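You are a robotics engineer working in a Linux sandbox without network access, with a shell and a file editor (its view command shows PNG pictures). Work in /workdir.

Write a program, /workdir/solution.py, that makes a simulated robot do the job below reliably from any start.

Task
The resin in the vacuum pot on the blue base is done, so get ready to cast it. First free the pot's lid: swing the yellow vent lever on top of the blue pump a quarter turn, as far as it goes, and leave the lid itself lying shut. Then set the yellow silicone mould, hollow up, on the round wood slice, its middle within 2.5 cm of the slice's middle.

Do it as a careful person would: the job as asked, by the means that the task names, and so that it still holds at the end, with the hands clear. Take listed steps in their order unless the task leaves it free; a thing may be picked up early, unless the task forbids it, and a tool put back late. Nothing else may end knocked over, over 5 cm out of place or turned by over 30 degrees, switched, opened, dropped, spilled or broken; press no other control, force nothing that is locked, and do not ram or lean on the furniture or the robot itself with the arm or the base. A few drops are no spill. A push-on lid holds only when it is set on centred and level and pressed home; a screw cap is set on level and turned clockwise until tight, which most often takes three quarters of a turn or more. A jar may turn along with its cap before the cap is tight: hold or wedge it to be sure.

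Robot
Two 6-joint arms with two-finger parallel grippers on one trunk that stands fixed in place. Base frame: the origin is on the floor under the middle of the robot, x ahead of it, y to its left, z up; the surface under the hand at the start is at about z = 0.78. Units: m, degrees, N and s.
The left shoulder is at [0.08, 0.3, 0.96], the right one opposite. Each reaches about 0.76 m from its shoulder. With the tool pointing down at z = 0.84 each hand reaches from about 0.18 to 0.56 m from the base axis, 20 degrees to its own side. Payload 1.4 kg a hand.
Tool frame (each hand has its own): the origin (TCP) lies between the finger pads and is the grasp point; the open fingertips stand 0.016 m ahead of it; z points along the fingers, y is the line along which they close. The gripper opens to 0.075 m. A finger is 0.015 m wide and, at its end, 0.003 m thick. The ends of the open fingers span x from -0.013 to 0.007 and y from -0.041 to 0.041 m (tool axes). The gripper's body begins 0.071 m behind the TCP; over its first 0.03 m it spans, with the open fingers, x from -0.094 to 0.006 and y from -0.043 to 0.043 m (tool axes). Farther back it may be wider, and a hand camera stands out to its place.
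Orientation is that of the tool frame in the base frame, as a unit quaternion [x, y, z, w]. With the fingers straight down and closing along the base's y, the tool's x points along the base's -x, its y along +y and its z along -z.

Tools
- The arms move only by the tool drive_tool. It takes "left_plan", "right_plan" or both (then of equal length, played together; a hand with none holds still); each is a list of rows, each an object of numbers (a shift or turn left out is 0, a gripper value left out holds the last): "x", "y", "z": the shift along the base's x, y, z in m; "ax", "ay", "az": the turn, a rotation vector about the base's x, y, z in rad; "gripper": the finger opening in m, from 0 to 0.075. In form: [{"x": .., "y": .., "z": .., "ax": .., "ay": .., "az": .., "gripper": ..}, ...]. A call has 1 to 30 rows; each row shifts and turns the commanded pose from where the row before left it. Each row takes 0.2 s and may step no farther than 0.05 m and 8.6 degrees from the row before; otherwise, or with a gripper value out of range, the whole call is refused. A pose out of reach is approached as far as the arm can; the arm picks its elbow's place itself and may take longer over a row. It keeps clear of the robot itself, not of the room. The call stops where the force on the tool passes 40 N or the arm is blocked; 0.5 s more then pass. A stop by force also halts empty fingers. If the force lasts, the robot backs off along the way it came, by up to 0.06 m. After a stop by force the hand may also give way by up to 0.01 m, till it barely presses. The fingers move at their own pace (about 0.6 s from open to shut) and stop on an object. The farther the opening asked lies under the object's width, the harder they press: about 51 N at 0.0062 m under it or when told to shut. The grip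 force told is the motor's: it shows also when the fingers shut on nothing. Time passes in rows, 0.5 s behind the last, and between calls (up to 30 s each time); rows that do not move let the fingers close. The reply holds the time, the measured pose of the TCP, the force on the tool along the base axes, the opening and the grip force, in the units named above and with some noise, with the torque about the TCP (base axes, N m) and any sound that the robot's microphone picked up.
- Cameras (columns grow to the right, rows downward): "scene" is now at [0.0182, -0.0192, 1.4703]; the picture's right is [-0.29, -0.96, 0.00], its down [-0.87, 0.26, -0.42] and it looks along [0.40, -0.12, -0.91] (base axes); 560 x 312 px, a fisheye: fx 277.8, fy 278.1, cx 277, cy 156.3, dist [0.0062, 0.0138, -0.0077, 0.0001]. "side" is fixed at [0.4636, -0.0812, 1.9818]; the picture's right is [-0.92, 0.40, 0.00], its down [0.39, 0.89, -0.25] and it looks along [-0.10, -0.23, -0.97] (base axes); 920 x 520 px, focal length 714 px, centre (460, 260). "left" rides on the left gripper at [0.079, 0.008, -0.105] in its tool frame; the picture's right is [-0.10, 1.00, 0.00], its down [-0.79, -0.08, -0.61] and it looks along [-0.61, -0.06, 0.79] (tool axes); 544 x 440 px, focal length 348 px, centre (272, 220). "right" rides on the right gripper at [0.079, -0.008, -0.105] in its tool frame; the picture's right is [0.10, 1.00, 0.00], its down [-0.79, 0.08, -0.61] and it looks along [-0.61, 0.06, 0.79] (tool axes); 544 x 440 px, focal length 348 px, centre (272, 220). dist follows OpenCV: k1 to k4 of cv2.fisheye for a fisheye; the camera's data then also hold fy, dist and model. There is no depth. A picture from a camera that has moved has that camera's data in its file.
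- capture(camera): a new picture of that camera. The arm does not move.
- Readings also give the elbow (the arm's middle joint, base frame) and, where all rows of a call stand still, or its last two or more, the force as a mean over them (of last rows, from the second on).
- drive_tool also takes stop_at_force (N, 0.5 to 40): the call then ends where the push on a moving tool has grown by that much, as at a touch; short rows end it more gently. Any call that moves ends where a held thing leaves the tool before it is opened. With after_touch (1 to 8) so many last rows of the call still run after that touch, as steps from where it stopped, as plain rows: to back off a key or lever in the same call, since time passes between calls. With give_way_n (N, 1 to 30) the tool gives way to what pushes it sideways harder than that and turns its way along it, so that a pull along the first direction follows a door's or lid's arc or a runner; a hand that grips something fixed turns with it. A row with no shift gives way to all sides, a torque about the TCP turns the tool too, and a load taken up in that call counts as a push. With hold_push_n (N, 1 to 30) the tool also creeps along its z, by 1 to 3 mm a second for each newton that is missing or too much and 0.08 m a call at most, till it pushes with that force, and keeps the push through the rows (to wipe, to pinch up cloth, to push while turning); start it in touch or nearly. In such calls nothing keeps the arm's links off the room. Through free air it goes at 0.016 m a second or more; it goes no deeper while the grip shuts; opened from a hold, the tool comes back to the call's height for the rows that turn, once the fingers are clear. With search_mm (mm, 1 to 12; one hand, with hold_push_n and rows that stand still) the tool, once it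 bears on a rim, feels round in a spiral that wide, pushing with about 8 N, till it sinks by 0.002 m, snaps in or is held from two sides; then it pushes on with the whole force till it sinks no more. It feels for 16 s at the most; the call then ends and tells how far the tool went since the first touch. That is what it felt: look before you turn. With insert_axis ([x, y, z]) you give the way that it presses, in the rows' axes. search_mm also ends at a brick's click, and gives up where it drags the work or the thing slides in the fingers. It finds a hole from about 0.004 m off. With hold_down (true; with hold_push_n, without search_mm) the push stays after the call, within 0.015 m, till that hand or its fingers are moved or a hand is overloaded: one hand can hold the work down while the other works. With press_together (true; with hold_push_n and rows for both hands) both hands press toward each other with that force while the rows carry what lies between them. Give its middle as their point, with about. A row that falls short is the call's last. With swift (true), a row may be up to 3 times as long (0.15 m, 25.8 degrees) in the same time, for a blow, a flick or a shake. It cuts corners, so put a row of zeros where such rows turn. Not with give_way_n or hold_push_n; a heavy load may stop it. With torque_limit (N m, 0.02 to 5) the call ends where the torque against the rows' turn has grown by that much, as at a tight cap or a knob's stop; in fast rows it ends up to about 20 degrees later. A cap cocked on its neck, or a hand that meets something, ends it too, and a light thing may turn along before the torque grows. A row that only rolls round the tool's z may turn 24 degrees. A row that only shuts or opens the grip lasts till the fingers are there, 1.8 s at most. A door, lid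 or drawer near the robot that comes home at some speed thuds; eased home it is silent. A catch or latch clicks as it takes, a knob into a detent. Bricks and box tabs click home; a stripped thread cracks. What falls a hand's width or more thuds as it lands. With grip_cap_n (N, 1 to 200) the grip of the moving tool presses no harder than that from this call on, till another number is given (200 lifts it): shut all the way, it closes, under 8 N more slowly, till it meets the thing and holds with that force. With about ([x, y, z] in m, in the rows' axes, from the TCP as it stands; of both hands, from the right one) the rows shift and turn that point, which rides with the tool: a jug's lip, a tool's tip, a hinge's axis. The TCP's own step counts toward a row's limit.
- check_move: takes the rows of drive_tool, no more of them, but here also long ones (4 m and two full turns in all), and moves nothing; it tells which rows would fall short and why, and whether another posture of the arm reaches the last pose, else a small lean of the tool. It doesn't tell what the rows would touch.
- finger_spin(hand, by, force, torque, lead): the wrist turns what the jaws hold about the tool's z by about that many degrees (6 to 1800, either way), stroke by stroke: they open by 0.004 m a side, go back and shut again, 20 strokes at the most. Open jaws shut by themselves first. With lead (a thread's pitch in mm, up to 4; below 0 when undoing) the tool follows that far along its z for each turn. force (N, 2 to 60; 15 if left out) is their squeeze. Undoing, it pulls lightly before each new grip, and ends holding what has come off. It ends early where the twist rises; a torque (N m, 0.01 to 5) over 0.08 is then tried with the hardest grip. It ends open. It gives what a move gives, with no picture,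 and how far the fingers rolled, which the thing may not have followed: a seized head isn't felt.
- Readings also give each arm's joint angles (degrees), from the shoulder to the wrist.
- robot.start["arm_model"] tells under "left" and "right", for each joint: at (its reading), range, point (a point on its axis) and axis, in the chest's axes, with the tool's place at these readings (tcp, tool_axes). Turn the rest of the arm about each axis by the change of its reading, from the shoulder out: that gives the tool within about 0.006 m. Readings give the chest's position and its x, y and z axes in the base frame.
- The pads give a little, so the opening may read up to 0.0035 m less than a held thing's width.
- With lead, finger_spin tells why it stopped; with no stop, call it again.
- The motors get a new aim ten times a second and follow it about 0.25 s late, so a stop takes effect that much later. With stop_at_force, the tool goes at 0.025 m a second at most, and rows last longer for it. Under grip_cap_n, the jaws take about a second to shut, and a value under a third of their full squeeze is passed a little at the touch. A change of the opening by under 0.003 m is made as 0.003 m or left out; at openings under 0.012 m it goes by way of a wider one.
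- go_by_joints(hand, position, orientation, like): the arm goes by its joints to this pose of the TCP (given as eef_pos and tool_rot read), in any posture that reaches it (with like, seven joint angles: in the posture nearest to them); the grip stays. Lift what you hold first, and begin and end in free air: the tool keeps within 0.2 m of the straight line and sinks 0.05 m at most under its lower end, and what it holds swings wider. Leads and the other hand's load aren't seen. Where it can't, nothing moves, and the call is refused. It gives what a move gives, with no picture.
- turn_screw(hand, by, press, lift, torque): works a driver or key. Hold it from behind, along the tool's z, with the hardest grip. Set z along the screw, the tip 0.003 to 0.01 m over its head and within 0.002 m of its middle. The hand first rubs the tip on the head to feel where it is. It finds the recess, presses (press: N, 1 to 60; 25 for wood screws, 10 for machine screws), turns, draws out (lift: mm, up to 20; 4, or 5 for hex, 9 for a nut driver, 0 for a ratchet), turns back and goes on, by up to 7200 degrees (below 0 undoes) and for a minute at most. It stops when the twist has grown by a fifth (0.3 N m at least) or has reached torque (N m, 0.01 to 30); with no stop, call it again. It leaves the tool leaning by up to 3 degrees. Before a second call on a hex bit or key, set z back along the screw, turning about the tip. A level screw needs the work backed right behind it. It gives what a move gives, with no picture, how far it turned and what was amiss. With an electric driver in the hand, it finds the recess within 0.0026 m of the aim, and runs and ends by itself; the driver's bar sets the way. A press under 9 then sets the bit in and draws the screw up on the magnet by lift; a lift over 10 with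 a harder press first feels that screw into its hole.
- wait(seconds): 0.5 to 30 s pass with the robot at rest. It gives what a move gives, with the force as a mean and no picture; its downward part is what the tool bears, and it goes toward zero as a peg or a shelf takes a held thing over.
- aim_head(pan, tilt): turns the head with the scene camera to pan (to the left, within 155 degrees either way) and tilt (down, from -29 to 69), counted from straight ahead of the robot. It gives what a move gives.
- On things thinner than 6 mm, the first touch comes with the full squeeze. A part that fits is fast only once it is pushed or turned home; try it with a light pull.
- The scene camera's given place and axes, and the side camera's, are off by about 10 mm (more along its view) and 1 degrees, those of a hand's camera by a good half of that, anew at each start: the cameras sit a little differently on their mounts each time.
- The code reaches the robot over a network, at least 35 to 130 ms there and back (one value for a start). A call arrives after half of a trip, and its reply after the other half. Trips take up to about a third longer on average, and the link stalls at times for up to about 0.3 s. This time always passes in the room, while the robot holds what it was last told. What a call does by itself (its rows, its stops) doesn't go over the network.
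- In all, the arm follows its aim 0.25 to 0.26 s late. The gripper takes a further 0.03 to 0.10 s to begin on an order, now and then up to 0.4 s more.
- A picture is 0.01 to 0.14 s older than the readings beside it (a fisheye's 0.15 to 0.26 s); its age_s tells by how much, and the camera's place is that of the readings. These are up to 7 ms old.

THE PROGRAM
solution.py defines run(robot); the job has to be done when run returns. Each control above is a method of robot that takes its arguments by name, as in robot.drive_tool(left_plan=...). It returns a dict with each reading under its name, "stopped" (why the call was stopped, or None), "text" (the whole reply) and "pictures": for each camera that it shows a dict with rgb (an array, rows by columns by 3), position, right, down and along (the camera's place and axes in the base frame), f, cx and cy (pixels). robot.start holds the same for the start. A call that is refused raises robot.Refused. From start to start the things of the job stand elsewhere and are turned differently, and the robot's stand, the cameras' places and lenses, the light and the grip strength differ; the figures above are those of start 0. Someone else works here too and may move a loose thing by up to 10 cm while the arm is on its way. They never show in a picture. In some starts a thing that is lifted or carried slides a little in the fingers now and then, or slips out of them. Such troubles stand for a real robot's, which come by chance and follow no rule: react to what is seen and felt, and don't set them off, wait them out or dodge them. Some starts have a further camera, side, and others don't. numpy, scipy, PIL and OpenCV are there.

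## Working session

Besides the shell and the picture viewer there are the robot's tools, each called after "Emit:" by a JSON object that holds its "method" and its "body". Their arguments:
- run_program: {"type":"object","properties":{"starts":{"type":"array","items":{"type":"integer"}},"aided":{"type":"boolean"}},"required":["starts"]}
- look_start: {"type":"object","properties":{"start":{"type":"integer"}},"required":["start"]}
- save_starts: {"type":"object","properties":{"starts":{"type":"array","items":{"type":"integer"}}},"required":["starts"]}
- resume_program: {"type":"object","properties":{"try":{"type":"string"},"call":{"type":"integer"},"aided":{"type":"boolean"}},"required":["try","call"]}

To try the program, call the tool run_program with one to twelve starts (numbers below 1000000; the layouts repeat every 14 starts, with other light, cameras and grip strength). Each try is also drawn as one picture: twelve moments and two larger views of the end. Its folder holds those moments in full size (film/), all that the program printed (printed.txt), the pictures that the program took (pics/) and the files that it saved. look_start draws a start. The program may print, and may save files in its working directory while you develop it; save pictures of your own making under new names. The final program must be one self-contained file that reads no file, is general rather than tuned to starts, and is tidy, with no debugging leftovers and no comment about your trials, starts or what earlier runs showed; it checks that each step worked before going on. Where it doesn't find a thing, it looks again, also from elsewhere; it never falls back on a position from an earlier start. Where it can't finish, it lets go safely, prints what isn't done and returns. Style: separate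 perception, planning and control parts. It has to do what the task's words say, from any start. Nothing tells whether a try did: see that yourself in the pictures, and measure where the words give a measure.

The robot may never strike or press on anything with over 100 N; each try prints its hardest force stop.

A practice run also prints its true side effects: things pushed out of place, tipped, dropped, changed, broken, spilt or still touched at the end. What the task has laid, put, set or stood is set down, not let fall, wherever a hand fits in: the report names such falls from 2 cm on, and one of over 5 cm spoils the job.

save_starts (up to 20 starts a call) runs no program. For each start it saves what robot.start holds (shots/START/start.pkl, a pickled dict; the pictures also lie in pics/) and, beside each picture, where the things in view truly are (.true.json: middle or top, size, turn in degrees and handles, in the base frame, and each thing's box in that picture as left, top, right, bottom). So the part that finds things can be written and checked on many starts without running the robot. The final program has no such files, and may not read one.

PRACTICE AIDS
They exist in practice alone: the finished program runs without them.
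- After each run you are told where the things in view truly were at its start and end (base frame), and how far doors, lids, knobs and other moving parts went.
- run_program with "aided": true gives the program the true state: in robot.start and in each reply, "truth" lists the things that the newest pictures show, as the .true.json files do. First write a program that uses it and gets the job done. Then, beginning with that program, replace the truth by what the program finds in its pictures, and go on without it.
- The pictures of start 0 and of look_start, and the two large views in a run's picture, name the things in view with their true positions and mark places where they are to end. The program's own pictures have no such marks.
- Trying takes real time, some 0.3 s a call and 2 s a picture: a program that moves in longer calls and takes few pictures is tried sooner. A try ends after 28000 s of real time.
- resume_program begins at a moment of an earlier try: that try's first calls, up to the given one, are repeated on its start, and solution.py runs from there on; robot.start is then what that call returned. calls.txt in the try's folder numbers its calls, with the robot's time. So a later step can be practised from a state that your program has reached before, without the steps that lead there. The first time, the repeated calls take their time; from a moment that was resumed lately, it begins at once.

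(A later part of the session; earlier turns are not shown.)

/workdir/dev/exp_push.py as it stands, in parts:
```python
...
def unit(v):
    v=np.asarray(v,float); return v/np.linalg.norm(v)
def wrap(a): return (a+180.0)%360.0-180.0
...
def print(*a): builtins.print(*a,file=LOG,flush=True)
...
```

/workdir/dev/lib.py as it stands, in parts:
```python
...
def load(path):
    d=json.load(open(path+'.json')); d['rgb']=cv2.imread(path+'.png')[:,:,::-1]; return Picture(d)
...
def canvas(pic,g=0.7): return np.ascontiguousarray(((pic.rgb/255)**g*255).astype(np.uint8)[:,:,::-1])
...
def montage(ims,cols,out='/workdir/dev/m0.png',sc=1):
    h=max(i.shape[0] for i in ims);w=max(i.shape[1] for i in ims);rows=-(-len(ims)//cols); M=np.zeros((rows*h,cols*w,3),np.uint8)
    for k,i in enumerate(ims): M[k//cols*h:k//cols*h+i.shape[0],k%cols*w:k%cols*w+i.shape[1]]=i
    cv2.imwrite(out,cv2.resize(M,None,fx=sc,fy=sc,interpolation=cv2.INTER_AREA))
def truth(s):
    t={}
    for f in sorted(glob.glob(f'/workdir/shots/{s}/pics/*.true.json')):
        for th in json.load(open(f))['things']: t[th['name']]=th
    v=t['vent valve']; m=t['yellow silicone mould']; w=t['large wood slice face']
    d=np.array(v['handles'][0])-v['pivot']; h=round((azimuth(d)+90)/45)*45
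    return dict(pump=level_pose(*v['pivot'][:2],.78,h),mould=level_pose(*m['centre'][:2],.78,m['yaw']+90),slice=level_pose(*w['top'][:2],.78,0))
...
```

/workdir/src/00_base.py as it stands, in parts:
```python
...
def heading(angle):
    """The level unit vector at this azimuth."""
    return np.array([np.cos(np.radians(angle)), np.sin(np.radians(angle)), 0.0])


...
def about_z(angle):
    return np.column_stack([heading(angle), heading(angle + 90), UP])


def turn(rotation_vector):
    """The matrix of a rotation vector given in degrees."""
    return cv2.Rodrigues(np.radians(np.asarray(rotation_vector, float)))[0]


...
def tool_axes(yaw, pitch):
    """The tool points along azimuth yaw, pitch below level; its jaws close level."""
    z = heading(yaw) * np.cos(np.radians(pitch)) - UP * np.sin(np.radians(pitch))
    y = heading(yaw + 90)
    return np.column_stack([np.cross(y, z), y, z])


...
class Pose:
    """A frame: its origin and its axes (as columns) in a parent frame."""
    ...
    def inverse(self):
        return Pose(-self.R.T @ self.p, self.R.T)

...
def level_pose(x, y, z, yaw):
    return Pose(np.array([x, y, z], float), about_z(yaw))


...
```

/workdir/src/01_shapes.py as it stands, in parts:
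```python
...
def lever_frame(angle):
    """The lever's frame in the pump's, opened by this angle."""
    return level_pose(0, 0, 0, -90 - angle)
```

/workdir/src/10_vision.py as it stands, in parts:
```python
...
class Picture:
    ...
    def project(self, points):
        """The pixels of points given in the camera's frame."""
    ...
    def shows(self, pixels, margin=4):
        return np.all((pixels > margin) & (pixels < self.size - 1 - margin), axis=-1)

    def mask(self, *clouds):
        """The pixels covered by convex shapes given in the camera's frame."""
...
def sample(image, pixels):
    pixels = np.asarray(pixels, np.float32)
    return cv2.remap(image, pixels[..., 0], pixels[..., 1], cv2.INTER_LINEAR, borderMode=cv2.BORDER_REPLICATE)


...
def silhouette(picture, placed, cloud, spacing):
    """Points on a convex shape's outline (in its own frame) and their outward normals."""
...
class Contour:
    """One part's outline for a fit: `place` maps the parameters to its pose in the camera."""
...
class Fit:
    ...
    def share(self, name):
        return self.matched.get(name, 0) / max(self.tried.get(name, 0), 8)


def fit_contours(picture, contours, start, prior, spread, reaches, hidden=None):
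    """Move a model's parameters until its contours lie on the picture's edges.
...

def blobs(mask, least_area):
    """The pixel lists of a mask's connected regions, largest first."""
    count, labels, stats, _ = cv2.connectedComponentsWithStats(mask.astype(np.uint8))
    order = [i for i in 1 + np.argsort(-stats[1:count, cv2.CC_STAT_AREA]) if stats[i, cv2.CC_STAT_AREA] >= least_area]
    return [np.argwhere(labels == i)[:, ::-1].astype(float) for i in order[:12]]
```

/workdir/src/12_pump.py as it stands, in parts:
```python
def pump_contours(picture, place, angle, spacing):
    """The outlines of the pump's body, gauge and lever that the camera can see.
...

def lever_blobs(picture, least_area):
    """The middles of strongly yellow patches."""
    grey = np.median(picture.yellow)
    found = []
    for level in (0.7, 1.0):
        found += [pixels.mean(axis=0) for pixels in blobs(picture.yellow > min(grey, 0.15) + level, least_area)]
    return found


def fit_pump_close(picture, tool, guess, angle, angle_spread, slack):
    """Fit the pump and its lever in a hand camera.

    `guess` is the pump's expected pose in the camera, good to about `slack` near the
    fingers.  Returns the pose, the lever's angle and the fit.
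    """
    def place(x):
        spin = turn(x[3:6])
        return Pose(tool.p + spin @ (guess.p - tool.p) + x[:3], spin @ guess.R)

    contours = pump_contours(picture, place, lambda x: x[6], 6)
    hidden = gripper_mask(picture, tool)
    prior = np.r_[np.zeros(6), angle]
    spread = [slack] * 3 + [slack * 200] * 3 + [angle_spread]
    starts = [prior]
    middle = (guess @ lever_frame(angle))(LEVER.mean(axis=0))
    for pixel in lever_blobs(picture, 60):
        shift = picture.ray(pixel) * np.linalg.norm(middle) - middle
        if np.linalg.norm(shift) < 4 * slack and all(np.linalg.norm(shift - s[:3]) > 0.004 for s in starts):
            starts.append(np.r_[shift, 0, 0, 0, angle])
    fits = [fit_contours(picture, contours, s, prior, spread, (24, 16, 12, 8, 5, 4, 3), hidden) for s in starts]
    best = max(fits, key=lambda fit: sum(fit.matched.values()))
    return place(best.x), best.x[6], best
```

View /workdir/dev/m0.png

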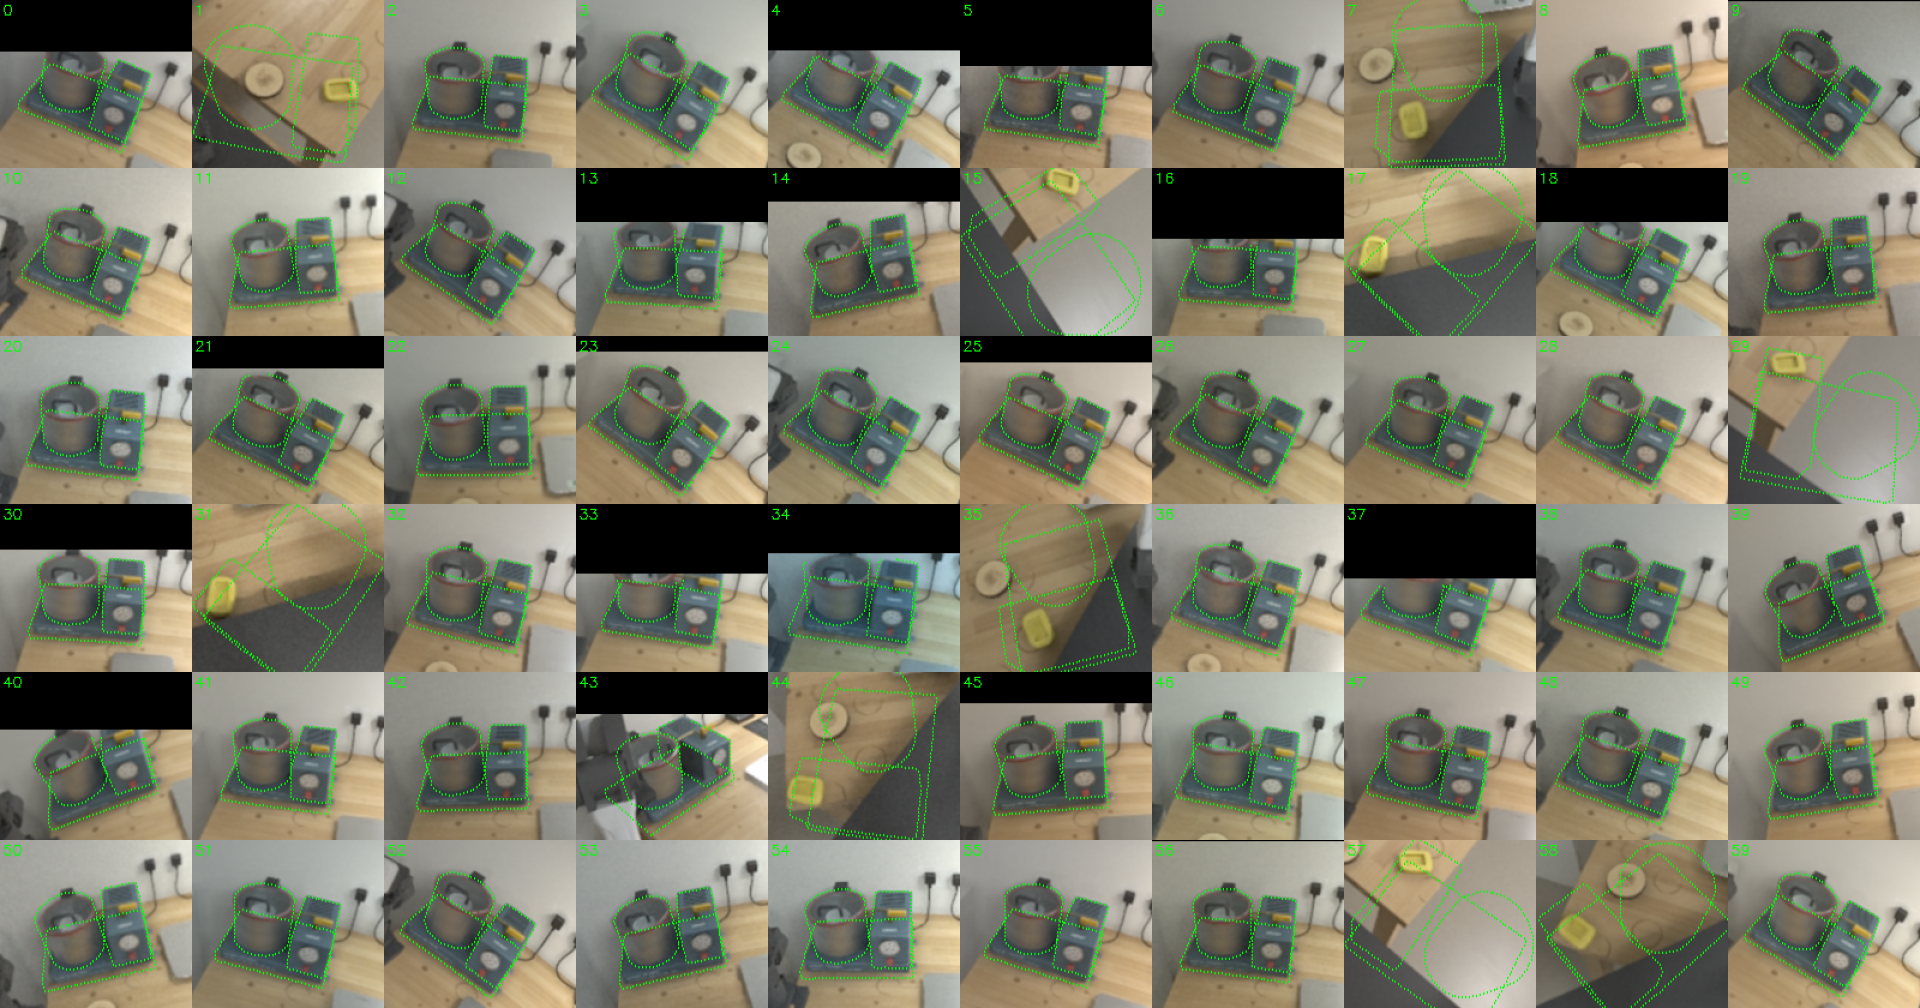

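```bash
cd /workdir; python - <<'E'
s=open('src/12_pump.py').read()
a=s.index('def lever_blobs'); b=s.index('def fit_pump_close')
s=s[:a]+'''def yellow_spots(picture, size, count):
    """The pixels where patches about this many pixels wide stand out most in yellow."""
    spots = cv2.GaussianBlur(picture.yellow, (0, 0), size / 3) - cv2.GaussianBlur(picture.yellow, (0, 0), size * 1.5)
    return [np.array(index[::-1], float) for index in peaks(spots, 0.08, int(size * 2), count)]


'''+s[b:]
s=s.replace("lever_blobs(picture, 60)","yellow_spots(picture, 0.014 * picture.focal[0] / np.linalg.norm(middle), 4)")
open('src/12_pump.py','w').write(s)
s=open('src/10_vision.py').read()
a=s.index('def blobs')
s=s[:a]+'''def peaks(image, least, apart, count):
    """The (row, column) indices of an image's highest local maxima."""
    top = (image >= cv2.dilate(image, np.ones((2 * apart + 1,) * 2, np.uint8))) & (image > least)
    return sorted(map(tuple, np.argwhere(top)), key=lambda index: -image[index])[:count]
'''
open('src/10_vision.py','w').write(s)
E
cat > src/13_things.py <<'E'

def find_pump(picture):
    """The pump's pose on the table from a distant picture, or None.

    Each yellow spot is tried as the lever, with the blue body and plinth turned around it.
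    """
    view = picture.pose.inverse()
    middle = lever_frame(0)(LEVER.mean(axis=0))
    blue = np.clip(picture.blue - np.median(picture.blue), 0, 0.6)

    def score(pose):
        body, plinth, pot = (picture.mask((view @ pose)(cloud)) for cloud in (BODY, PLINTH, POT))
        painted = body | plinth & ~pot
        around = (cv2.dilate((painted | pot).astype(np.uint8), np.ones((9, 9), np.uint8)) > 0) & ~painted
        return blue[painted].sum() / (painted.sum() + 200) - blue[around].sum() / (around.sum() + 1)

    rough = []
    for pixel in yellow_spots(picture, 4, 20):
        ray = picture.pose.R @ picture.ray(pixel)
        spot = picture.pose.p + ray * (TABLE_Z + LEVER_Z - picture.pose.p[2]) / min(ray[2], -1e-3)
        if np.linalg.norm(spot[:2]) < 1.2:
            rough.append(max((Pose(spot - about_z(yaw) @ middle, about_z(yaw)) for yaw in range(0, 360, 15)), key=score))

    for guess in sorted(rough, key=score, reverse=True)[:3]:
        def place(x, guess=guess):
            """Shift and turn on the table, then the camera's own error in height and tilt."""
            return Pose(np.zeros(3), turn(picture.pose.R.T @ [x[5], x[6], 0])) @ view @ level_pose(
                *(guess.p + x[:3]), guess.yaw + x[3])

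        fit = fit_contours(picture, pump_contours(picture, place, lambda x: x[4], 3), np.zeros(7), np.zeros(7),
                           [0.05, 0.05, 0.01, 15, 5, 1.0, 1.0], (6, 5, 4, 3, 3))
        if fit.share("body") > 0.55 and fit.share("lever") > 0.55:
            return level_pose(*(guess.p[:2] + fit.x[:2]), TABLE_Z, guess.yaw + fit.x[3])
    return None


class TopView:
    """A picture redrawn as seen from above, on a level square around a spot."""
    STEP, PAD = 0.0025, 30

    def __init__(self, picture, view, middle, half, hidden):
        steps = np.arange(-half, half, self.STEP)
        self.points = middle + np.dstack([*np.meshgrid(steps, steps), np.zeros((len(steps),) * 2)])
        seen = view(self.points)
        self.pixels = picture.project(seen)
        self.valid = picture.shows(self.pixels, 1) & (seen[..., 2] > 0.02)
        if hidden is not None:
            self.valid &= sample(hidden.astype(np.float32), self.pixels) == 0

    def match(self, cue, outlines, inside, outside, full):
        """For each outline and spot, how well the cue drops across the outline laid there (up to 1)."""
        image = np.where(self.valid, cv2.GaussianBlur(sample(cue, self.pixels), (0, 0), 0.6), np.nan)
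        padded = np.pad(image, self.PAD, constant_values=np.nan)

        def at(offset):
            u, v = self.PAD + np.round(offset / self.STEP).astype(int)
            return padded[v:v + len(image), u:u + len(image)]

        def drop(point):
            out = unit(point)
            return at(point - inside * out) - np.fmin.reduce([at(point + step * out) for step in outside])

        return np.array([np.mean([np.nan_to_num(np.clip(drop(p) / full, -1, 1)) for p in outline], axis=0)
                         for outline in outlines])


def fit_on_table(picture, view, guess, contours, hidden, tilt):
    """Fit a thing that lies level near `guess`; the camera's pose may be off by `tilt` degrees.

    Returns the thing's pose in the camera and the fit.
    """
    start = view @ guess

    def place(x):
        return start @ Pose(x[:3], turn([x[3], x[4], 0]) @ about_z(x[5]))

    scale = picture.focal[0] / np.linalg.norm(start.p)
    reaches = [max(3, int(scale * reach)) for reach in (0.01, 0.007, 0.004, 0.003, 0.002)]
    fit = fit_contours(picture, lambda x: contours(place, x, max(2.0, 0.003 * scale)), np.zeros(6), np.zeros(6),
                       [0.02, 0.02, 0.012, tilt, tilt, 15], reaches, hidden)
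    return place(fit.x), fit


def find_mould(picture, view, near, half, hidden=None, tilt=1.0):
    """The mould's pose in the camera, or None.  `view` is the base frame's pose in the camera."""
    def contours(place, x, spacing):
        return [Contour("mould", place, *silhouette(picture, place(x), MOULD, spacing), picture.yellow, 0.15)]

    top = TopView(picture, view, near + UP * MOULD_HEIGHT / 2, half, hidden)
    yaws = np.arange(0, 180, 15)
    outlines = [(SQUARISH[::3] * MOULD_HALF) @ about_z(yaw)[:2, :2].T for yaw in yaws]
    match = top.match(picture.yellow, outlines, 0.006, [0.007], 0.4)
    for index in peaks(match.max(axis=0), 0.4, 10, 4):
        guess = level_pose(*top.points[index][:2], near[2], yaws[np.argmax(match[:, index[0], index[1]])])
        pose, fit = fit_on_table(picture, view, guess, contours, hidden, tilt)
        yield pose, fit, match.max(axis=0)[index]


def find_slice(picture, view, near, half, hidden=None, tilt=1.0):
    """The slice's pose in the camera, or None.  `view` is the base frame's pose in the camera."""
    def contours(place, x, spacing):
        return [Contour("face", place, *silhouette(picture, place(x), FACE, spacing), picture.light, 0.12)]

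    top = TopView(picture, view, near + UP * SLICE_HEIGHT, half, hidden)
    match = top.match(picture.light, [ROUND[::2] * FACE_RADIUS], 0.007, [-0.001, 0.002, 0.005, 0.008], 0.4)[0]
    for index in peaks(match, 0.4, 10, 4):
        pose, fit = fit_on_table(picture, view, level_pose(*top.points[index][:2], near[2], 0), contours, hidden, tilt)
        yield pose, fit, match[index]
E
cd dev; cat > t_find.py <<'E'
from lib import *
ims=[]
for s in range(60):
    T=truth(s); pic=load(f'shots/{s}/pics/000_scene'); t=time.time()
    pose=find_pump(pic); out=f'{s} '
    out+= 'None' if pose is None else f"{((pose.p-T['pump'].p)*1000)[:2].astype(int)} {wrap(pose.yaw-T['pump'].yaw):.0f}"
    for k,fn in (('mould',find_mould),('slice',find_slice)):
        out+=' | '
        for p,fit,m in fn(pic,pic.pose.inverse(),np.array([.3,0,.78]),.7):
            p=pic.pose@p; e=(p.p-T[k].p)*1000
            ok=np.linalg.norm(e)<60
            out+=f"{e.astype(int) if ok else 'X'} {wrap(p.yaw-T[k].yaw,180) if ok and k=='mould' else 0:.0f} m{m:.2f} s{fit.share(list(fit.tried)[0]):.2f}; "
    print(out,f'{time.time()-t:.1f}')
E
python t_find.py
```

```text
0 [27 -1] -8 | [  5  -1 -11] -2 m0.97 s1.00;  | [ 0  0 -7] 0 m0.91 s1.00; X 0 m0.80 s0.92; X 0 m0.65 s0.52; X 0 m0.64 s0.56;  0.9
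1 [ 0 18] 2 | [17  7 -9] -3 m0.96 s0.85; X 0 m0.77 s0.74;  | [-1  5  6] 0 m0.92 s1.00; X 0 m0.68 s0.37; X 0 m0.58 s0.76; X 0 m0.56 s0.40;  0.8
2 [ 15 -14] -1 | [12  0 -8] -5 m1.00 s1.00;  | [ 9  0 -3] 0 m0.98 s1.00; X 0 m0.76 s0.81; X 0 m0.68 s0.41; X 0 m0.65 s0.58;  0.8
3 None | [-11  -3 -14] -4 m0.98 s1.00; X 0 m0.75 s0.65; X 0 m0.42 s0.53;  | [-13  -3  -8] 0 m1.00 s1.00; X 0 m0.85 s0.54; X 0 m0.78 s0.82; X 0 m0.66 s0.56;  1.0
4 [9 6] 0 | [  0   7 -12] -3 m0.95 s1.00; X 0 m0.57 s0.72; X 0 m0.53 s0.48; X 0 m0.47 s0.55;  | [-6  7 -5] 0 m0.97 s1.00; X 0 m0.83 s0.50; X 0 m0.82 s0.91; X 0 m0.78 s0.75;  0.9
5 [22 10] 1 | [ 14   4 -10] -1 m0.98 s0.98; X 0 m0.42 s0.55;  | [ 7  7 -5] 0 m0.95 s1.00; X 0 m0.82 s0.62; X 0 m0.74 s0.47; X 0 m0.69 s0.55;  0.9
6 [26 -4] 0 | [24  0  0] -3 m0.90 s1.00;  | [24 -2 10] 0 m0.93 s1.00; X 0 m0.86 s0.46; X 0 m0.76 s0.60; X 0 m0.65 s0.79;  0.9
7 None | [  2  -5 -11] -3 m0.96 s1.00; X 0 m0.42 s0.57;  | [-2 -4 -5] 0 m0.95 s1.00; X 0 m0.68 s0.48; X 0 m0.67 s0.51; X 0 m0.57 s0.42;  0.9
8 [ 23 -15] 0 | [ 28 -12  -5] -3 m0.92 s1.00;  | [ 27 -15   4] 0 m0.96 s1.00; X 0 m0.95 s0.63; X 0 m0.62 s0.45; X 0 m0.60 s0.54;  0.7
9 [  2 -13] -0 | [ 6 -2 -8] -6 m0.99 s1.00;  | [ 2 -6  1] 0 m0.97 s1.00; X 0 m0.85 s0.89; X 0 m0.70 s0.55; X 0 m0.61 s0.47;  0.9
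10 [30 -9] -0 | [ 28  -6 -11] -2 m0.96 s1.00; X 0 m0.40 s0.61;  | [25 -8 -1] 0 m0.95 s1.00; [25 -8 -1] 0 m0.95 s1.00; X 0 m0.72 s0.41; X 0 m0.66 s0.58;  0.9
11 [  0 -30] -1 |  | [  0 -16   0] 0 m0.95 s1.00; X 0 m0.80 s0.92; X 0 m0.70 s0.50; X 0 m0.58 s0.52;  0.8
12 [36 23] -12 | [ 29   2 -11] -4 m0.99 s1.00; X 0 m0.40 s0.61;  | [24  1  0] 0 m0.92 s1.00; X 0 m0.72 s0.54; X 0 m0.69 s0.58; X 0 m0.68 s0.46;  0.9
13 [ 4 13] 2 | [  7   8 -10] -1 m0.96 s1.00; X 0 m0.84 s0.52; X 0 m0.45 s0.57;  | [  7   8 -11] 0 m0.93 s1.00; X 0 m0.79 s0.88; X 0 m0.67 s0.48; X 0 m0.64 s0.52;  0.9
14 [  7 -20] 0 | [  8 -11  -8] -2 m0.96 s1.00;  | [  0 -12   1] 0 m0.92 s1.00; X 0 m0.78 s0.92; X 0 m0.68 s0.57; X 0 m0.64 s0.42;  0.8
15 None | [ -2  14 -11] 1 m0.96 s0.88; X 0 m0.68 s0.76;  | [-14  13  -4] 0 m0.93 s1.00; X 0 m0.70 s0.42; X 0 m0.54 s0.44; X 0 m0.54 s0.28;  0.8
16 [20 41] -13 | [  7   7 -10] -4 m1.00 s1.00;  | [ 8  8 -9] 0 m0.98 s1.00; X 0 m0.68 s0.48; X 0 m0.64 s0.58; X 0 m0.61 s0.52;  0.8
17 None | [ 16   4 -12] -3 m0.97 s1.00; X 0 m0.45 s0.72; X 0 m0.42 s0.64;  | [10  3  2] 0 m0.98 s1.00; X 0 m0.88 s0.46; X 0 m0.69 s0.79; X 0 m0.65 s0.50;  0.9
18 [21 21] -10 | [ 18   4 -14] -3 m0.94 s1.00; X 0 m0.51 s0.44; X 0 m0.46 s0.59;  | [11  1 -6] 0 m0.94 s1.00; X 0 m0.84 s0.60; X 0 m0.76 s0.70; X 0 m0.67 s0.84;  0.8
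19 [24 27] -9 | [ 3 -3 -6] -1 m0.97 s1.00; X 0 m0.45 s0.46;  | [-2  0  3] 0 m0.95 s1.00; X 0 m0.81 s0.41; X 0 m0.66 s0.40; X 0 m0.65 s0.32;  0.7
20 [8 4] 1 | X 0 m0.55 s0.46; X 0 m0.43 s0.59; [-2  0  0] 1 m0.40 s1.00;  | [1 1 0] 0 m0.96 s1.00; X 0 m0.81 s0.93; X 0 m0.76 s0.55; X 0 m0.69 s0.66;  0.8
21 [2 4] -0 | [  0  11 -11] -3 m0.98 s1.00;  | [-3 14 -3] 0 m0.97 s1.00; X 0 m0.84 s0.92; X 0 m0.65 s0.47; X 0 m0.65 s0.52;  0.8
22 [-2 -6] 0 | [-15  -4  -9] -5 m0.96 s0.95; X 0 m0.73 s0.69;  | [-19  -6  -2] 0 m0.97 s1.00; X 0 m0.81 s0.89; X 0 m0.73 s0.53; X 0 m0.63 s0.43;  0.7
23 [ 5 -2] 0 | [  1  12 -10] -6 m0.98 s1.00; X 0 m0.50 s0.50;  | [-1 10 -1] 0 m0.97 s1.00; X 0 m0.82 s0.89; X 0 m0.69 s0.53; X 0 m0.63 s0.41;  0.9
24 [ 4 -7] 0 | [ -5  -6 -12] -2 m0.98 s0.84; X 0 m0.76 s0.72; X 0 m0.40 s0.52;  | [-9 -6 -6] 0 m0.96 s1.00; X 0 m0.87 s0.96; X 0 m0.75 s0.55; X 0 m0.69 s0.46;  0.8
25 [29 -1] -13 | [  1 -15 -13] 1 m0.98 s1.00; X 0 m0.40 s0.50;  | [-1 -9 -2] 0 m0.96 s1.00; X 0 m0.80 s0.85; X 0 m0.64 s0.55; X 0 m0.63 s0.50;  0.8
26 [  9 -15] -1 | [  0 -10 -11] -4 m0.98 s1.00; X 0 m0.72 s0.72;  | [ -4 -11  -4] 0 m0.93 s1.00; X 0 m0.86 s0.93; X 0 m0.69 s0.45; X 0 m0.68 s0.75;  0.9
27 [9 0] 0 | [  5  -5 -10] -5 m0.95 s1.00; X 0 m0.57 s0.50;  | [  6  -3 -11] 0 m0.94 s1.00; X 0 m0.77 s0.88; X 0 m0.62 s0.48; X 0 m0.59 s0.52;  0.8
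28 [17  7] 1 | [11 15 -9] -3 m0.98 s1.00;  | [ 6 17 -2] 0 m0.93 s1.00; X 0 m0.83 s0.88; X 0 m0.60 s0.48; X 0 m0.60 s0.72;  0.8
29 None | [ 22  -5 -10] 1 m0.96 s0.88; X 0 m0.87 s0.86;  | [ 8 -5 -2] 0 m0.91 s1.00; X 0 m0.70 s0.39; X 0 m0.67 s0.74; X 0 m0.59 s0.32;  0.9
30 [  4 -11] 0 | [-5  2 -6] -6 m1.00 s1.00;  | [-5  0 -2] 0 m0.96 s1.00; X 0 m0.79 s0.88; X 0 m0.67 s0.71; X 0 m0.64 s0.51;  0.8
31 None | [10  7 -7] -3 m0.96 s1.00; X 0 m0.40 s0.63;  | [3 7 4] 0 m0.98 s1.00; X 0 m0.92 s0.38; X 0 m0.67 s0.53; X 0 m0.66 s0.76;  0.8
32 [19 11] -0 | [ 12  13 -13] -3 m0.94 s1.00; X 0 m0.73 s0.60;  | [ 7 12 -7] 0 m0.96 s1.00; X 0 m0.80 s0.81; X 0 m0.70 s0.63; X 0 m0.69 s0.44;  0.9
33 [40 -3] -1 | [34 -2 -7] -2 m0.96 s1.00; X 0 m0.41 s0.82;  | [28  1  4] 0 m0.94 s1.00; X 0 m0.82 s0.39; X 0 m0.77 s0.54; X 0 m0.71 s0.69;  0.8
34 [-22  16] -10 | [-15 -16 -18] -2 m0.84 s0.98; X 0 m0.75 s0.62; X 0 m0.47 s0.56; X 0 m0.42 s0.52;  | [-15 -13 -19] 0 m0.93 s1.00; X 0 m0.84 s0.50; X 0 m0.78 s0.79; X 0 m0.75 s0.64;  0.8
35 None | [  0 -12  -6] -5 m0.94 s1.00;  | [ -4 -14   1] 0 m0.96 s1.00; X 0 m0.79 s0.96; X 0 m0.70 s0.58; X 0 m0.63 s0.44;  0.8
36 [ 12 -11] -1 | [  4  -5 -10] -6 m0.94 s1.00; X 0 m0.71 s0.65;  | [-3 -8 -5] 0 m0.96 s1.00; X 0 m0.83 s0.93; X 0 m0.71 s0.60; X 0 m0.68 s0.58;  0.8
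37 None | [ 11   0 -12] -2 m0.98 s1.00; X 0 m0.46 s0.73; X 0 m0.43 s0.59;  | [ 8 -1 -4] 0 m0.95 s1.00; X 0 m0.71 s0.58; X 0 m0.63 s0.55; X 0 m0.60 s0.42;  0.9
38 [18 -8] -0 | [ 8  2 -4] -7 m0.96 s1.00; X 0 m0.46 s0.50; X 0 m0.43 s0.57;  | [ 5 -1  2] 0 m0.97 s1.00; X 0 m0.71 s0.44; X 0 m0.71 s0.49; X 0 m0.65 s0.53;  0.9
39 [20  1] 1 | [ 11   6 -10] -0 m0.98 s1.00; X 0 m0.41 s0.50;  | [ 7 11  1] 0 m0.97 s1.00; X 0 m0.83 s0.88; X 0 m0.69 s0.48; X 0 m0.64 s0.48;  0.8
40 None | [ 15   0 -11] -2 m0.97 s1.00;  | [9 0 0] 0 m0.91 s1.00; X 0 m0.82 s0.49; X 0 m0.67 s0.56; X 0 m0.63 s0.52;  0.9
41 [ -3 -17] 0 | [ 3 -8 -7] -4 m0.96 s1.00; X 0 m0.57 s0.54;  | [ 0 -5 -7] 0 m0.95 s1.00; X 0 m0.82 s0.88; X 0 m0.66 s0.48; X 0 m0.60 s0.45;  0.8
42 [14  6] 1 | [ 1 17 -7] -3 m0.96 s1.00; X 0 m0.42 s0.52; X 0 m0.42 s0.57;  | [-2 16 -1] 0 m0.91 s1.00; X 0 m0.77 s0.88; X 0 m0.68 s0.57; X 0 m0.65 s0.52;  0.8
43 [1 9] 2 | [ 25  16 -11] 3 m0.96 s0.76; X 0 m0.90 s0.91;  | [12 12 -7] 0 m0.91 s1.00; X 0 m0.71 s0.40; X 0 m0.69 s0.76; X 0 m0.55 s0.33;  0.7
44 None | [18 -3 -1] -3 m0.98 s1.00;  | [16 -6  8] 0 m0.96 s1.00; X 0 m0.73 s0.70; X 0 m0.64 s0.45; X 0 m0.62 s0.53;  0.7
45 [6 0] -0 | [ -1   6 -10] -4 m0.97 s1.00; X 0 m0.49 s0.52;  | [-6  6  2] 0 m1.00 s1.00; X 0 m0.90 s0.49; X 0 m0.73 s0.67; X 0 m0.70 s0.93;  0.7
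46 [20 16] -11 | [  5  -6 -11] -2 m0.94 s1.00; X 0 m0.53 s0.59; X 0 m0.44 s0.55;  | [ 1 -7 -3] 0 m0.96 s1.00; X 0 m0.80 s0.89; X 0 m0.78 s0.56; X 0 m0.70 s0.70;  0.8
47 [ 5 11] 1 | X 0 m0.71 s0.76; [-5  9  0] 3 m0.47 s1.00;  | [-6 12  0] 0 m0.97 s1.00; X 0 m0.83 s0.89; X 0 m0.77 s0.53; X 0 m0.70 s0.48;  0.8
48 [10  7] 1 | [  3   3 -11] -3 m0.95 s1.00; X 0 m0.61 s0.64; X 0 m0.54 s0.38; X 0 m0.41 s0.55;  | [ 3  4 -6] 0 m0.95 s1.00; X 0 m0.84 s0.53; X 0 m0.81 s0.93; X 0 m0.65 s0.63;  0.8
49 [-4 -4] 0 | [ -8   7 -11] -4 m0.96 s1.00; X 0 m0.42 s0.54; X 0 m0.41 s0.46;  | [-11   8  -7] 0 m0.97 s1.00; X 0 m0.83 s0.89; X 0 m0.69 s0.40; X 0 m0.60 s0.50;  0.8
50 [ 22 -10] 0 | [  9 -18 -13] -7 m0.94 s0.93; X 0 m0.71 s0.64;  | [  1 -17  -9] 0 m0.97 s1.00; X 0 m0.89 s0.59; X 0 m0.80 s0.89; X 0 m0.71 s0.48;  0.8
51 [ 18 -23] -1 | [ 20 -10 -11] -3 m0.98 s1.00; X 0 m0.44 s0.55; X 0 m0.41 s0.52;  | [ 16 -14   0] 0 m0.96 s1.00; X 0 m0.81 s0.89; X 0 m0.72 s0.55; X 0 m0.61 s0.47;  0.8
52 [14 -4] 0 | [ 7  1 -6] -4 m0.95 s0.93; X 0 m0.42 s0.64;  | [ 4 -1  2] 0 m0.96 s1.00; X 0 m0.72 s0.57; X 0 m0.69 s0.62; X 0 m0.68 s0.26;  0.8
53 [ 23 -21] 0 | [ 25 -21 -11] -0 m0.98 s1.00; X 0 m0.41 s0.59;  | [ 21 -17   1] 0 m0.96 s1.00; X 0 m0.83 s0.88; X 0 m0.70 s0.40; X 0 m0.64 s0.53;  0.7
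54 [ 12 -17] -0 | [ 13  -3 -13] -4 m1.00 s1.00; X 0 m0.60 s0.60; X 0 m0.59 s0.56; X 0 m0.45 s0.59;  | [10 -5 -6] 0 m0.93 s1.00; X 0 m0.74 s0.93; X 0 m0.73 s0.42; X 0 m0.64 s0.59;  0.8
55 [10  4] 1 | [ 8 16 -4] -4 m0.96 s1.00; X 0 m0.67 s0.62;  | [ 3 16  0] 0 m0.98 s1.00; X 0 m0.81 s0.88; X 0 m0.65 s0.52; X 0 m0.58 s0.68;  0.8
56 [ 11 -12] 0 | [  8 -10 -11] -3 m0.97 s1.00; X 0 m0.43 s0.56;  | [  4 -10  -5] 0 m0.94 s1.00; X 0 m0.83 s0.88; X 0 m0.67 s0.51; X 0 m0.65 s0.55;  0.8
57 None | [12  2 -8] -4 m0.95 s0.71; X 0 m0.67 s0.77; X 0 m0.41 s0.49;  | [ 3  2 -2] 0 m0.92 s1.00; X 0 m0.69 s0.36; X 0 m0.55 s0.48; X 0 m0.54 s0.33;  0.8
58 [-595 -472] -117 | [ -3 -19  -9] -4 m1.00 s1.00;  | [ -2 -19  -3] 0 m0.94 s1.00; X 0 m0.66 s0.55; X 0 m0.65 s0.59; X 0 m0.62 s0.50;  0.8
59 [15 10] 1 | [ 6  2 -9] -2 m0.98 s1.00;  | [ 1  4 -1] 0 m1.00 s1.00; X 0 m0.76 s0.38; X 0 m0.72 s0.74; X 0 m0.71 s0.51;  0.8
```

```bash
cd /workdir; python - <<'E'
s=open('src/13_things.py').read()
a=s.index('    rough = []'); b=s.index('class TopView')
s=s[:a]+'''    guesses = []
    for pixel in yellow_spots(picture, 4, 20):
        ray = picture.pose.R @ picture.ray(pixel)
        spot = picture.pose.p + ray * (TABLE_Z + LEVER_Z - picture.pose.p[2]) / min(ray[2], -1e-3)
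        if np.linalg.norm(spot[:2]) < 1.2:
            guesses += [Pose(spot - about_z(yaw) @ middle, about_z(yaw)) for yaw in range(0, 360, 8)]

    found = []
    for guess in sorted(guesses, key=score, reverse=True)[:6]:
        def place(x, guess=guess):
            """Shift and turn on the table, with the camera's own error in height and tilt."""
            tilt = Pose(np.zeros(3), turn(view.R @ [x[5], x[6], 0]))
            return tilt @ view @ level_pose(*(guess.p + x[:3]), guess.yaw + x[3])

        fit = fit_contours(picture, pump_contours(picture, place, lambda x: x[4], 3), np.zeros(7), np.zeros(7),
                           [0.05, 0.05, 0.01, 15, 5, 1.0, 1.0], (8, 6, 5, 4, 3, 3, 3))
        if fit.share("body") > 0.55 and fit.share("lever") > 0.55 and score(picture.pose @ place(fit.x)) > 0.05:
            found.append((sum(fit.matched.values()),
                          level_pose(*(guess.p[:2] + fit.x[:2]), TABLE_Z, guess.yaw + fit.x[3])))
    return max(found, key=lambda item: item[0])[1] if found else None


'''+s[b:]
open('src/13_things.py','w').write(s)
E
cd dev; cat > t_find1.py <<'E'
from lib import *
out=[]
for s in range(60):
    T=truth(s); pic=load(f'shots/{s}/pics/000_scene'); t=time.time()
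    pose=find_pump(pic)
    out.append(f'{s} '+('None' if pose is None else f"{((pose.p-T['pump'].p)*1000)[:2].astype(int)} {wrap(pose.yaw-T['pump'].yaw):.0f}")+f' {time.time()-t:.1f}s')
print(' | '.join(out))
ims=[]
for s in (1,15,29,57,3,44):
    pic=load(f'shots/{s}/pics/000_scene'); im=canvas(pic,1)
    for p in yellow_spots(pic,4,20): cv2.circle(im,tuple(p.astype(int).tolist()),6,(0,255,0))
    ims.append(im)
montage(ims,3,sc=1.1)
E
python t_find1.py
```

```text
0 [ 11 -12] -0 0.9s | 1 [ 0 17] 2 0.7s | 2 [ 15 -13] -0 0.8s | 3 [ 1 -7] -0 0.9s | 4 [9 6] 1 0.9s | 5 [22 10] 1 0.8s | 6 [26 -4] 0 0.9s | 7 None 0.8s | 8 [ 23 -15] 0 0.6s | 9 [  2 -13] -0 0.8s | 10 [29 -9] -0 0.8s | 11 [  1 -31] -1 0.6s | 12 [24 -4] -1 0.9s | 13 None 0.8s | 14 [  7 -20] 0 0.6s | 15 None 0.7s | 16 [21  0] -0 0.8s | 17 None 0.8s | 18 [25 -2] -1 0.8s | 19 [3 3] 1 0.7s | 20 [8 4] 1 0.7s | 21 [3 3] -0 0.8s | 22 [-1 -6] 0 0.7s | 23 [ 6 -2] 0 0.8s | 24 [ 3 -7] 0 0.8s | 25 [  8 -15] 0 0.8s | 26 [  9 -16] -1 0.8s | 27 [9 0] 0 0.8s | 28 [17  7] 1 0.8s | 29 None 0.8s | 30 [  4 -11] 0 0.8s | 31 None 0.7s | 32 [19 11] 0 0.8s | 33 [40 -3] -1 0.8s | 34 [ 3 -2] 1 0.8s | 35 None 0.7s | 36 [ 12 -11] -1 0.8s | 37 [ 17 -10] -0 0.8s | 38 [18 -8] -0 0.8s | 39 [20  1] 1 0.6s | 40 [33 18] -40 0.8s | 41 [ -3 -17] 0 0.7s | 42 [14  5] 1 0.7s | 43 [1 8] 3 0.7s | 44 None 0.6s | 45 [5 0] -0 0.7s | 46 [12 -4] 0 0.8s | 47 [ 5 11] 1 0.8s | 48 [10  7] 1 0.8s | 49 [-3 -8] -0 0.7s | 50 [ 22 -10] 0 0.8s | 51 [ 19 -24] -1 0.8s | 52 [15 -4] 0 0.8s | 53 [ 23 -21] 0 0.7s | 54 [ 12 -17] -0 0.8s | 55 [10  4] 1 0.8s | 56 [ 11 -12] 0 0.7s | 57 None 0.8s | 58 None 0.8s | 59 [15 10] 1 0.8s
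```

View /workdir/dev/m0.png

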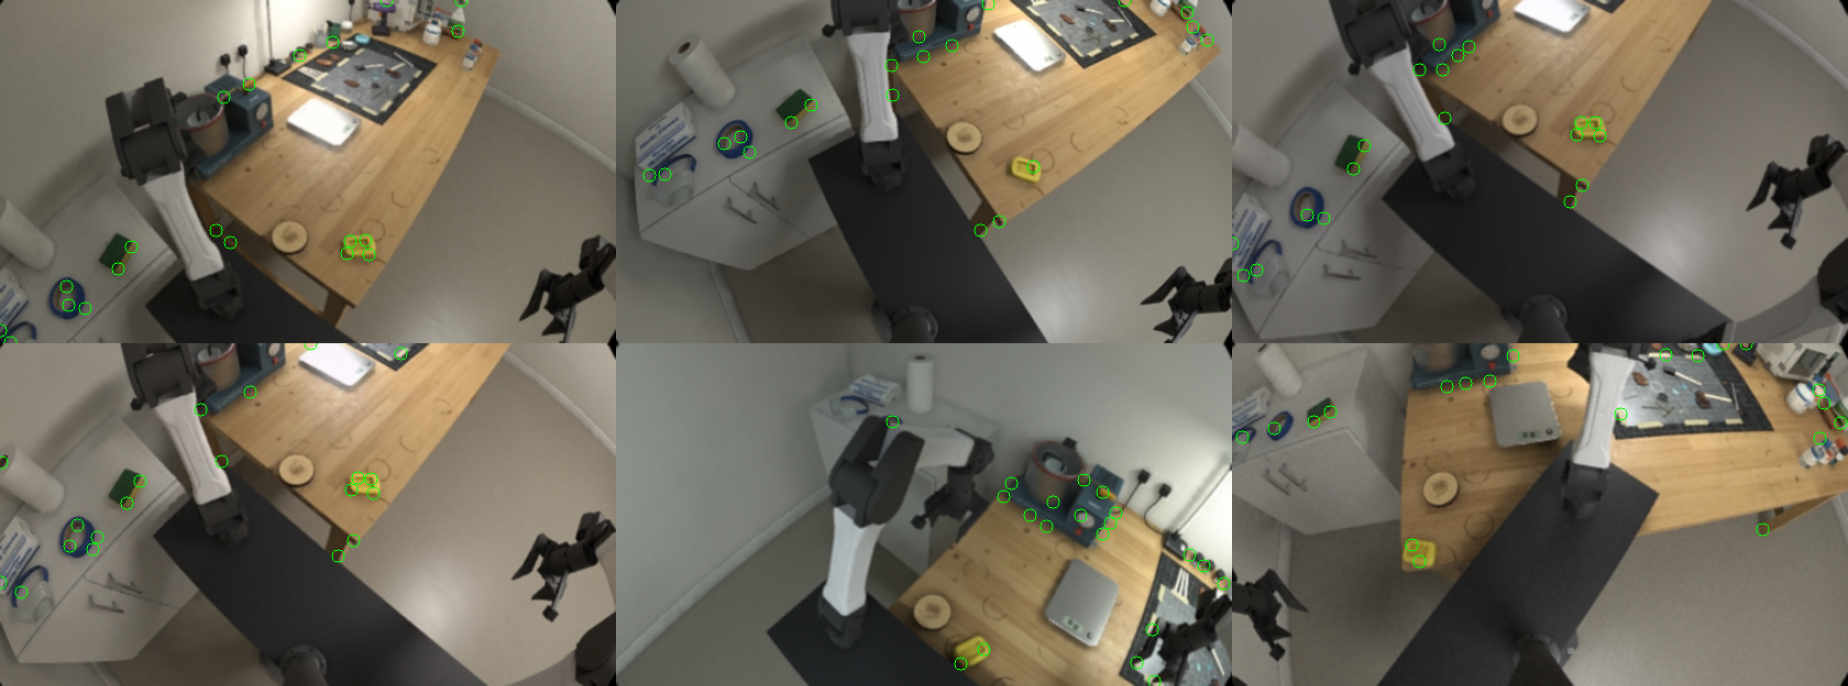

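```bash
cd /workdir; cat > src/20_arm.py <<'E'

# ---------------------------------------------------------------------------
# Planning
# ---------------------------------------------------------------------------

class ArmModel:
    """Closed-form kinematics of one arm: base yaw, three pitch joints, wrist yaw, roll."""
    MOVING = [0, 1, 3, 4, 5, 6]

    def __init__(self, start, side):
        model = start["arm_model"][side]
        chest = Pose(np.array(start["chest position"]), np.array(start["chest axes"]).T)
        points, axes = chest(model["point"]), np.array(model["axis"]) @ chest.R.T
        tool = chest @ Pose(np.array(model["tcp"]), np.array(model["tool_axes"]).T)
        wrist = points[5] + axes[5] * np.dot(points[6] - points[5], axes[5])
        self.base = np.r_[points[0, :2], points[1, 2]]
        self.offset, self.upper, self.fore, self.link = np.linalg.norm(
            np.diff([self.base, points[1], points[3], points[4], wrist], axis=0), axis=1)
        self.wrist = tool.inverse()(wrist)
        angles, own_axes, _, _ = self._geometry(tool)
        self.sign = np.sign(np.sum(own_axes * axes[self.MOVING], axis=1))
        self.zero = np.array(model["at"])[self.MOVING] - self.sign * angles
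        self.range = np.array(model["range"])[self.MOVING]

    def _geometry(self, tool):
        wrist, (x, y, z) = tool(self.wrist), tool.R.T
        out = unit((wrist - self.base) * [1, 1, 0])
        side = np.array([-out[1], out[0], 0])
        ahead = unit(z - side * (z @ side))
        normal = out * -ahead[2] + UP * (ahead @ out)
        shoulder, knuckle = self.base + self.offset * out, wrist - self.link * ahead
        far, high = (knuckle - shoulder) @ out, knuckle[2] - shoulder[2]
        span = np.hypot(far, high)
        bend = np.arccos(np.clip((span ** 2 - self.upper ** 2 - self.fore ** 2) / (2 * self.upper * self.fore), -1, 1))
        dip = -np.arctan2(high, far) - np.arctan2(self.fore * np.sin(bend), self.upper + self.fore * np.cos(bend))
        angles = [np.arctan2(out[1], out[0]), dip, bend, np.arctan2(-ahead[2], ahead @ out) - dip - bend,
                  np.arcsin(np.clip(z @ side, -1, 1)), np.arctan2(normal @ y, -normal @ x)]
        elbow = shoulder + self.upper * (np.cos(dip) * out - np.sin(dip) * UP)
        return (np.degrees(angles), np.array([UP, side, side, side, normal, z]), self.upper + self.fore - span,
                np.array([shoulder, elbow, knuckle, wrist]))

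    def solve(self, tool):
        """The joint angles for a tool pose, the reach to spare and the least angle left to a joint's end."""
        angles, _, slack, _ = self._geometry(tool)
        joints = wrap(self.zero + self.sign * angles)
        return joints, slack, np.min(np.minimum(joints - self.range[:, 0], self.range[:, 1] - joints))
E
cd dev; cat > t_reach.py <<'E'
from lib import *
d=pickle.load(open('shots/0/start.pkl','rb'))
M={s:ArmModel(d,s) for s in ('left','right')}
m=M['left']; print(m.base,m.offset,m.upper,m.fore,m.link,m.wrist,m.range.tolist())
print(m.solve(Pose(np.array(d['left_eef_pos']),Rotation.from_quat(d['left_tool_rot']).as_matrix())),d['left_joint angles'])
for piv,h,sides in (((0.75,0.022),0,('right','left')),((0.75,0.072),0,('right','left')),((0.528,0.7),90,('left',))):
    P=level_pose(*piv,.78,h)
    for side in sides:
        print(piv,side)
        for pitch in (-5,0,10,20,30):
            row=[]
            for a in (0,5,10,15,20,30,40,50,60):
                f,n=heading(a),heading(a+90);R=tool_axes(a+h,pitch);res=[]
                for F in (np.array([.006,-.04,.177])+.012*f-.012*n,np.array([-.028,.015,.177])):
                    q,sl,mg=M[side].solve(Pose(P(F)-R@[0,-.0375,.016],R)); res.append((sl,mg))
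                sl,mg=np.min(res,0); row.append(f'{a}:{sl*1000:4.0f}/{mg:3.0f}')
            print('  ',pitch,'  '.join(row))
E
python t_reach.py
```

```text
[0.06 0.3  0.96] 0.020000249998437525 0.26403622857479236 0.2522101306450635 0.07401448881841066 [-0.044 -0.    -0.166] [[-148.0, 173.0], [-88.0, 118.0], [2.0, 175.0], [-88.0, 88.0], [2.0, 178.0], [-118.0, 118.0]]
(array([ 0.227, 26.668, 93.077, 59.797, 90.349, -0.349]), np.float64(0.11868033474834722), np.float64(28.203124384122134)) [0.3, 26.7, 0.0, 93.0, 59.8, 90.3, -0.3]
(0.75, 0.022) right
   -5 0:   3/ 24  5:  12/ 37  10:  20/ 43  15:  26/ 48  20:  30/ 47  30:  34/ 45  40:  31/ 44  50:  21/ 44  60:   5/ 27
   0 0:  -1/ 12  5:   8/ 32  10:  16/ 40  15:  22/ 45  20:  26/ 48  30:  30/ 51  40:  27/ 49  50:  17/ 41  60:   2/ 21
   10 0: -16/ 12  5:  -8/ 12  10:  -1/ 12  15:   5/ 27  20:   9/ 33  30:  13/ 37  40:  10/ 34  50:   1/ 19  60: -14/ 12
   20 0: -42/ 12  5: -34/ 12  10: -27/ 12  15: -22/ 12  20: -18/ 12  30: -14/ 12  40: -16/ 12  50: -25/ 12  60: -40/ 12
   30 0: -75/ 12  5: -68/ 12  10: -61/ 12  15: -56/ 12  20: -53/ 12  30: -49/ 12  40: -51/ 12  50: -58/ 12  60: -71/ 12
(0.75, 0.022) left
   -5 0:  11/ 35  5:   5/ 27  10:  -3/ 12  15: -12/ 12  20: -23/ 12  30: -48/ 12  40: -78/ 12  50:-145/  4  60:-269/-74
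   0 0:   7/ 31  5:   1/ 19  10:  -6/ 12  15: -15/ 12  20: -25/ 12  30: -49/ 12  40: -75/ 11  50:-104/  1  60:-282/-81
   10 0:  -9/ 12  5: -15/ 12  10: -22/ 12  15: -31/ 12  20: -41/ 12  30: -66/ 12  40:-101/ 12  50:-168/  9  60:-258/-32
   20 0: -35/ 12  5: -40/ 12  10: -47/ 12  15: -56/ 12  20: -66/ 12  30: -93/ 12  40:-131/ 12  50:-183/ 10  60:-242/-16
   30 0: -68/ 12  5: -73/ 12  10: -80/ 12  15: -88/ 12  20: -97/ 12  30:-122/ 12  40:-155/ 12  50:-195/  6  60:-238/-10
(0.75, 0.072) right
   -5 0: -29/ 12  5: -16/ 12  10:  -5/ 12  15:   2/ 21  20:   7/ 31  30:  13/ 38  40:  12/ 37  50:   5/ 27  60:  -9/ 12
   0 0: -32/ 12  5: -20/ 12  10:  -9/ 12  15:  -2/ 12  20:   3/ 24  30:   9/ 33  40:   8/ 32  50:   1/ 19  60: -12/ 12
   10 0: -47/ 12  5: -35/ 12  10: -25/ 12  15: -19/ 12  20: -14/ 12  30:  -8/ 12  40:  -8/ 12  50: -15/ 12  60: -28/ 12
   20 0: -72/ 12  5: -61/ 12  10: -51/ 12  15: -45/ 12  20: -40/ 12  30: -34/ 12  40: -35/ 12  50: -41/ 12  60: -53/ 12
   30 0:-104/ 12  5: -93/ 12  10: -85/ 12  15: -79/ 12  20: -74/ 12  30: -69/ 12  40: -69/ 12  50: -74/ 12  60: -85/ 12
(0.75, 0.072) left
   -5 0:  34/ 34  5:  28/ 34  10:  22/ 35  15:  13/ 36  20:   4/ 26  30: -19/ 12  40: -48/ 12  50: -92/  6  60:-228/-61
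   0 0:  30/ 43  5:  25/ 44  10:  18/ 42  15:  10/ 35  20:   1/ 19  30: -21/ 12  40: -47/ 12  50: -75/  4  60:-252/-82
   10 0:  13/ 38  5:   8/ 33  10:   2/ 22  15:  -5/ 12  20: -15/ 12  30: -38/ 12  40: -68/ 12  50:-121/ 10  60:-215/-19
   20 0: -13/ 12  5: -18/ 12  10: -24/ 12  15: -31/ 12  20: -40/ 12  30: -64/ 12  40: -98/ 12  50:-146/ 12  60:-205/ -8
   30 0: -47/ 12  5: -51/ 12  10: -57/ 12  15: -64/ 12  20: -72/ 12  30: -94/ 12  40:-124/ 12  50:-162/ 11  60:-205/ -5
(0.528, 0.7) left
   -5 0:  73/ 17  5:  59/ 15  10:  43/ 10  15:  23/ -2  20: -16/-31  30:-146/-79  40:-187/-90  50:-219/-90  60:-248/-88
   0 0:  71/ 23  5:  58/ 16  10:  45/ 11  15:  31/  5  20:  16/ -1  30:-161/-82  40:-191/-82  50:-220/-82  60:-248/-82
   10 0:  53/ 25  5:  38/ 20  10:  19/ 15  15:  -6/ 11  20: -43/  8  30:-135/-39  40:-184/-58  50:-216/-66  60:-243/-69
   20 0:  24/ 31  5:   8/ 27  10: -12/ 12  15: -36/ 12  20: -63/ 11  30:-122/-23  40:-170/-41  50:-205/-52  60:-233/-58
   30 0:  -7/ 12  5: -21/ 12  10: -38/ 12  15: -57/ 12  20: -77/  1  30:-120/-16  40:-159/-30  50:-192/-41  60:-220/-48
```

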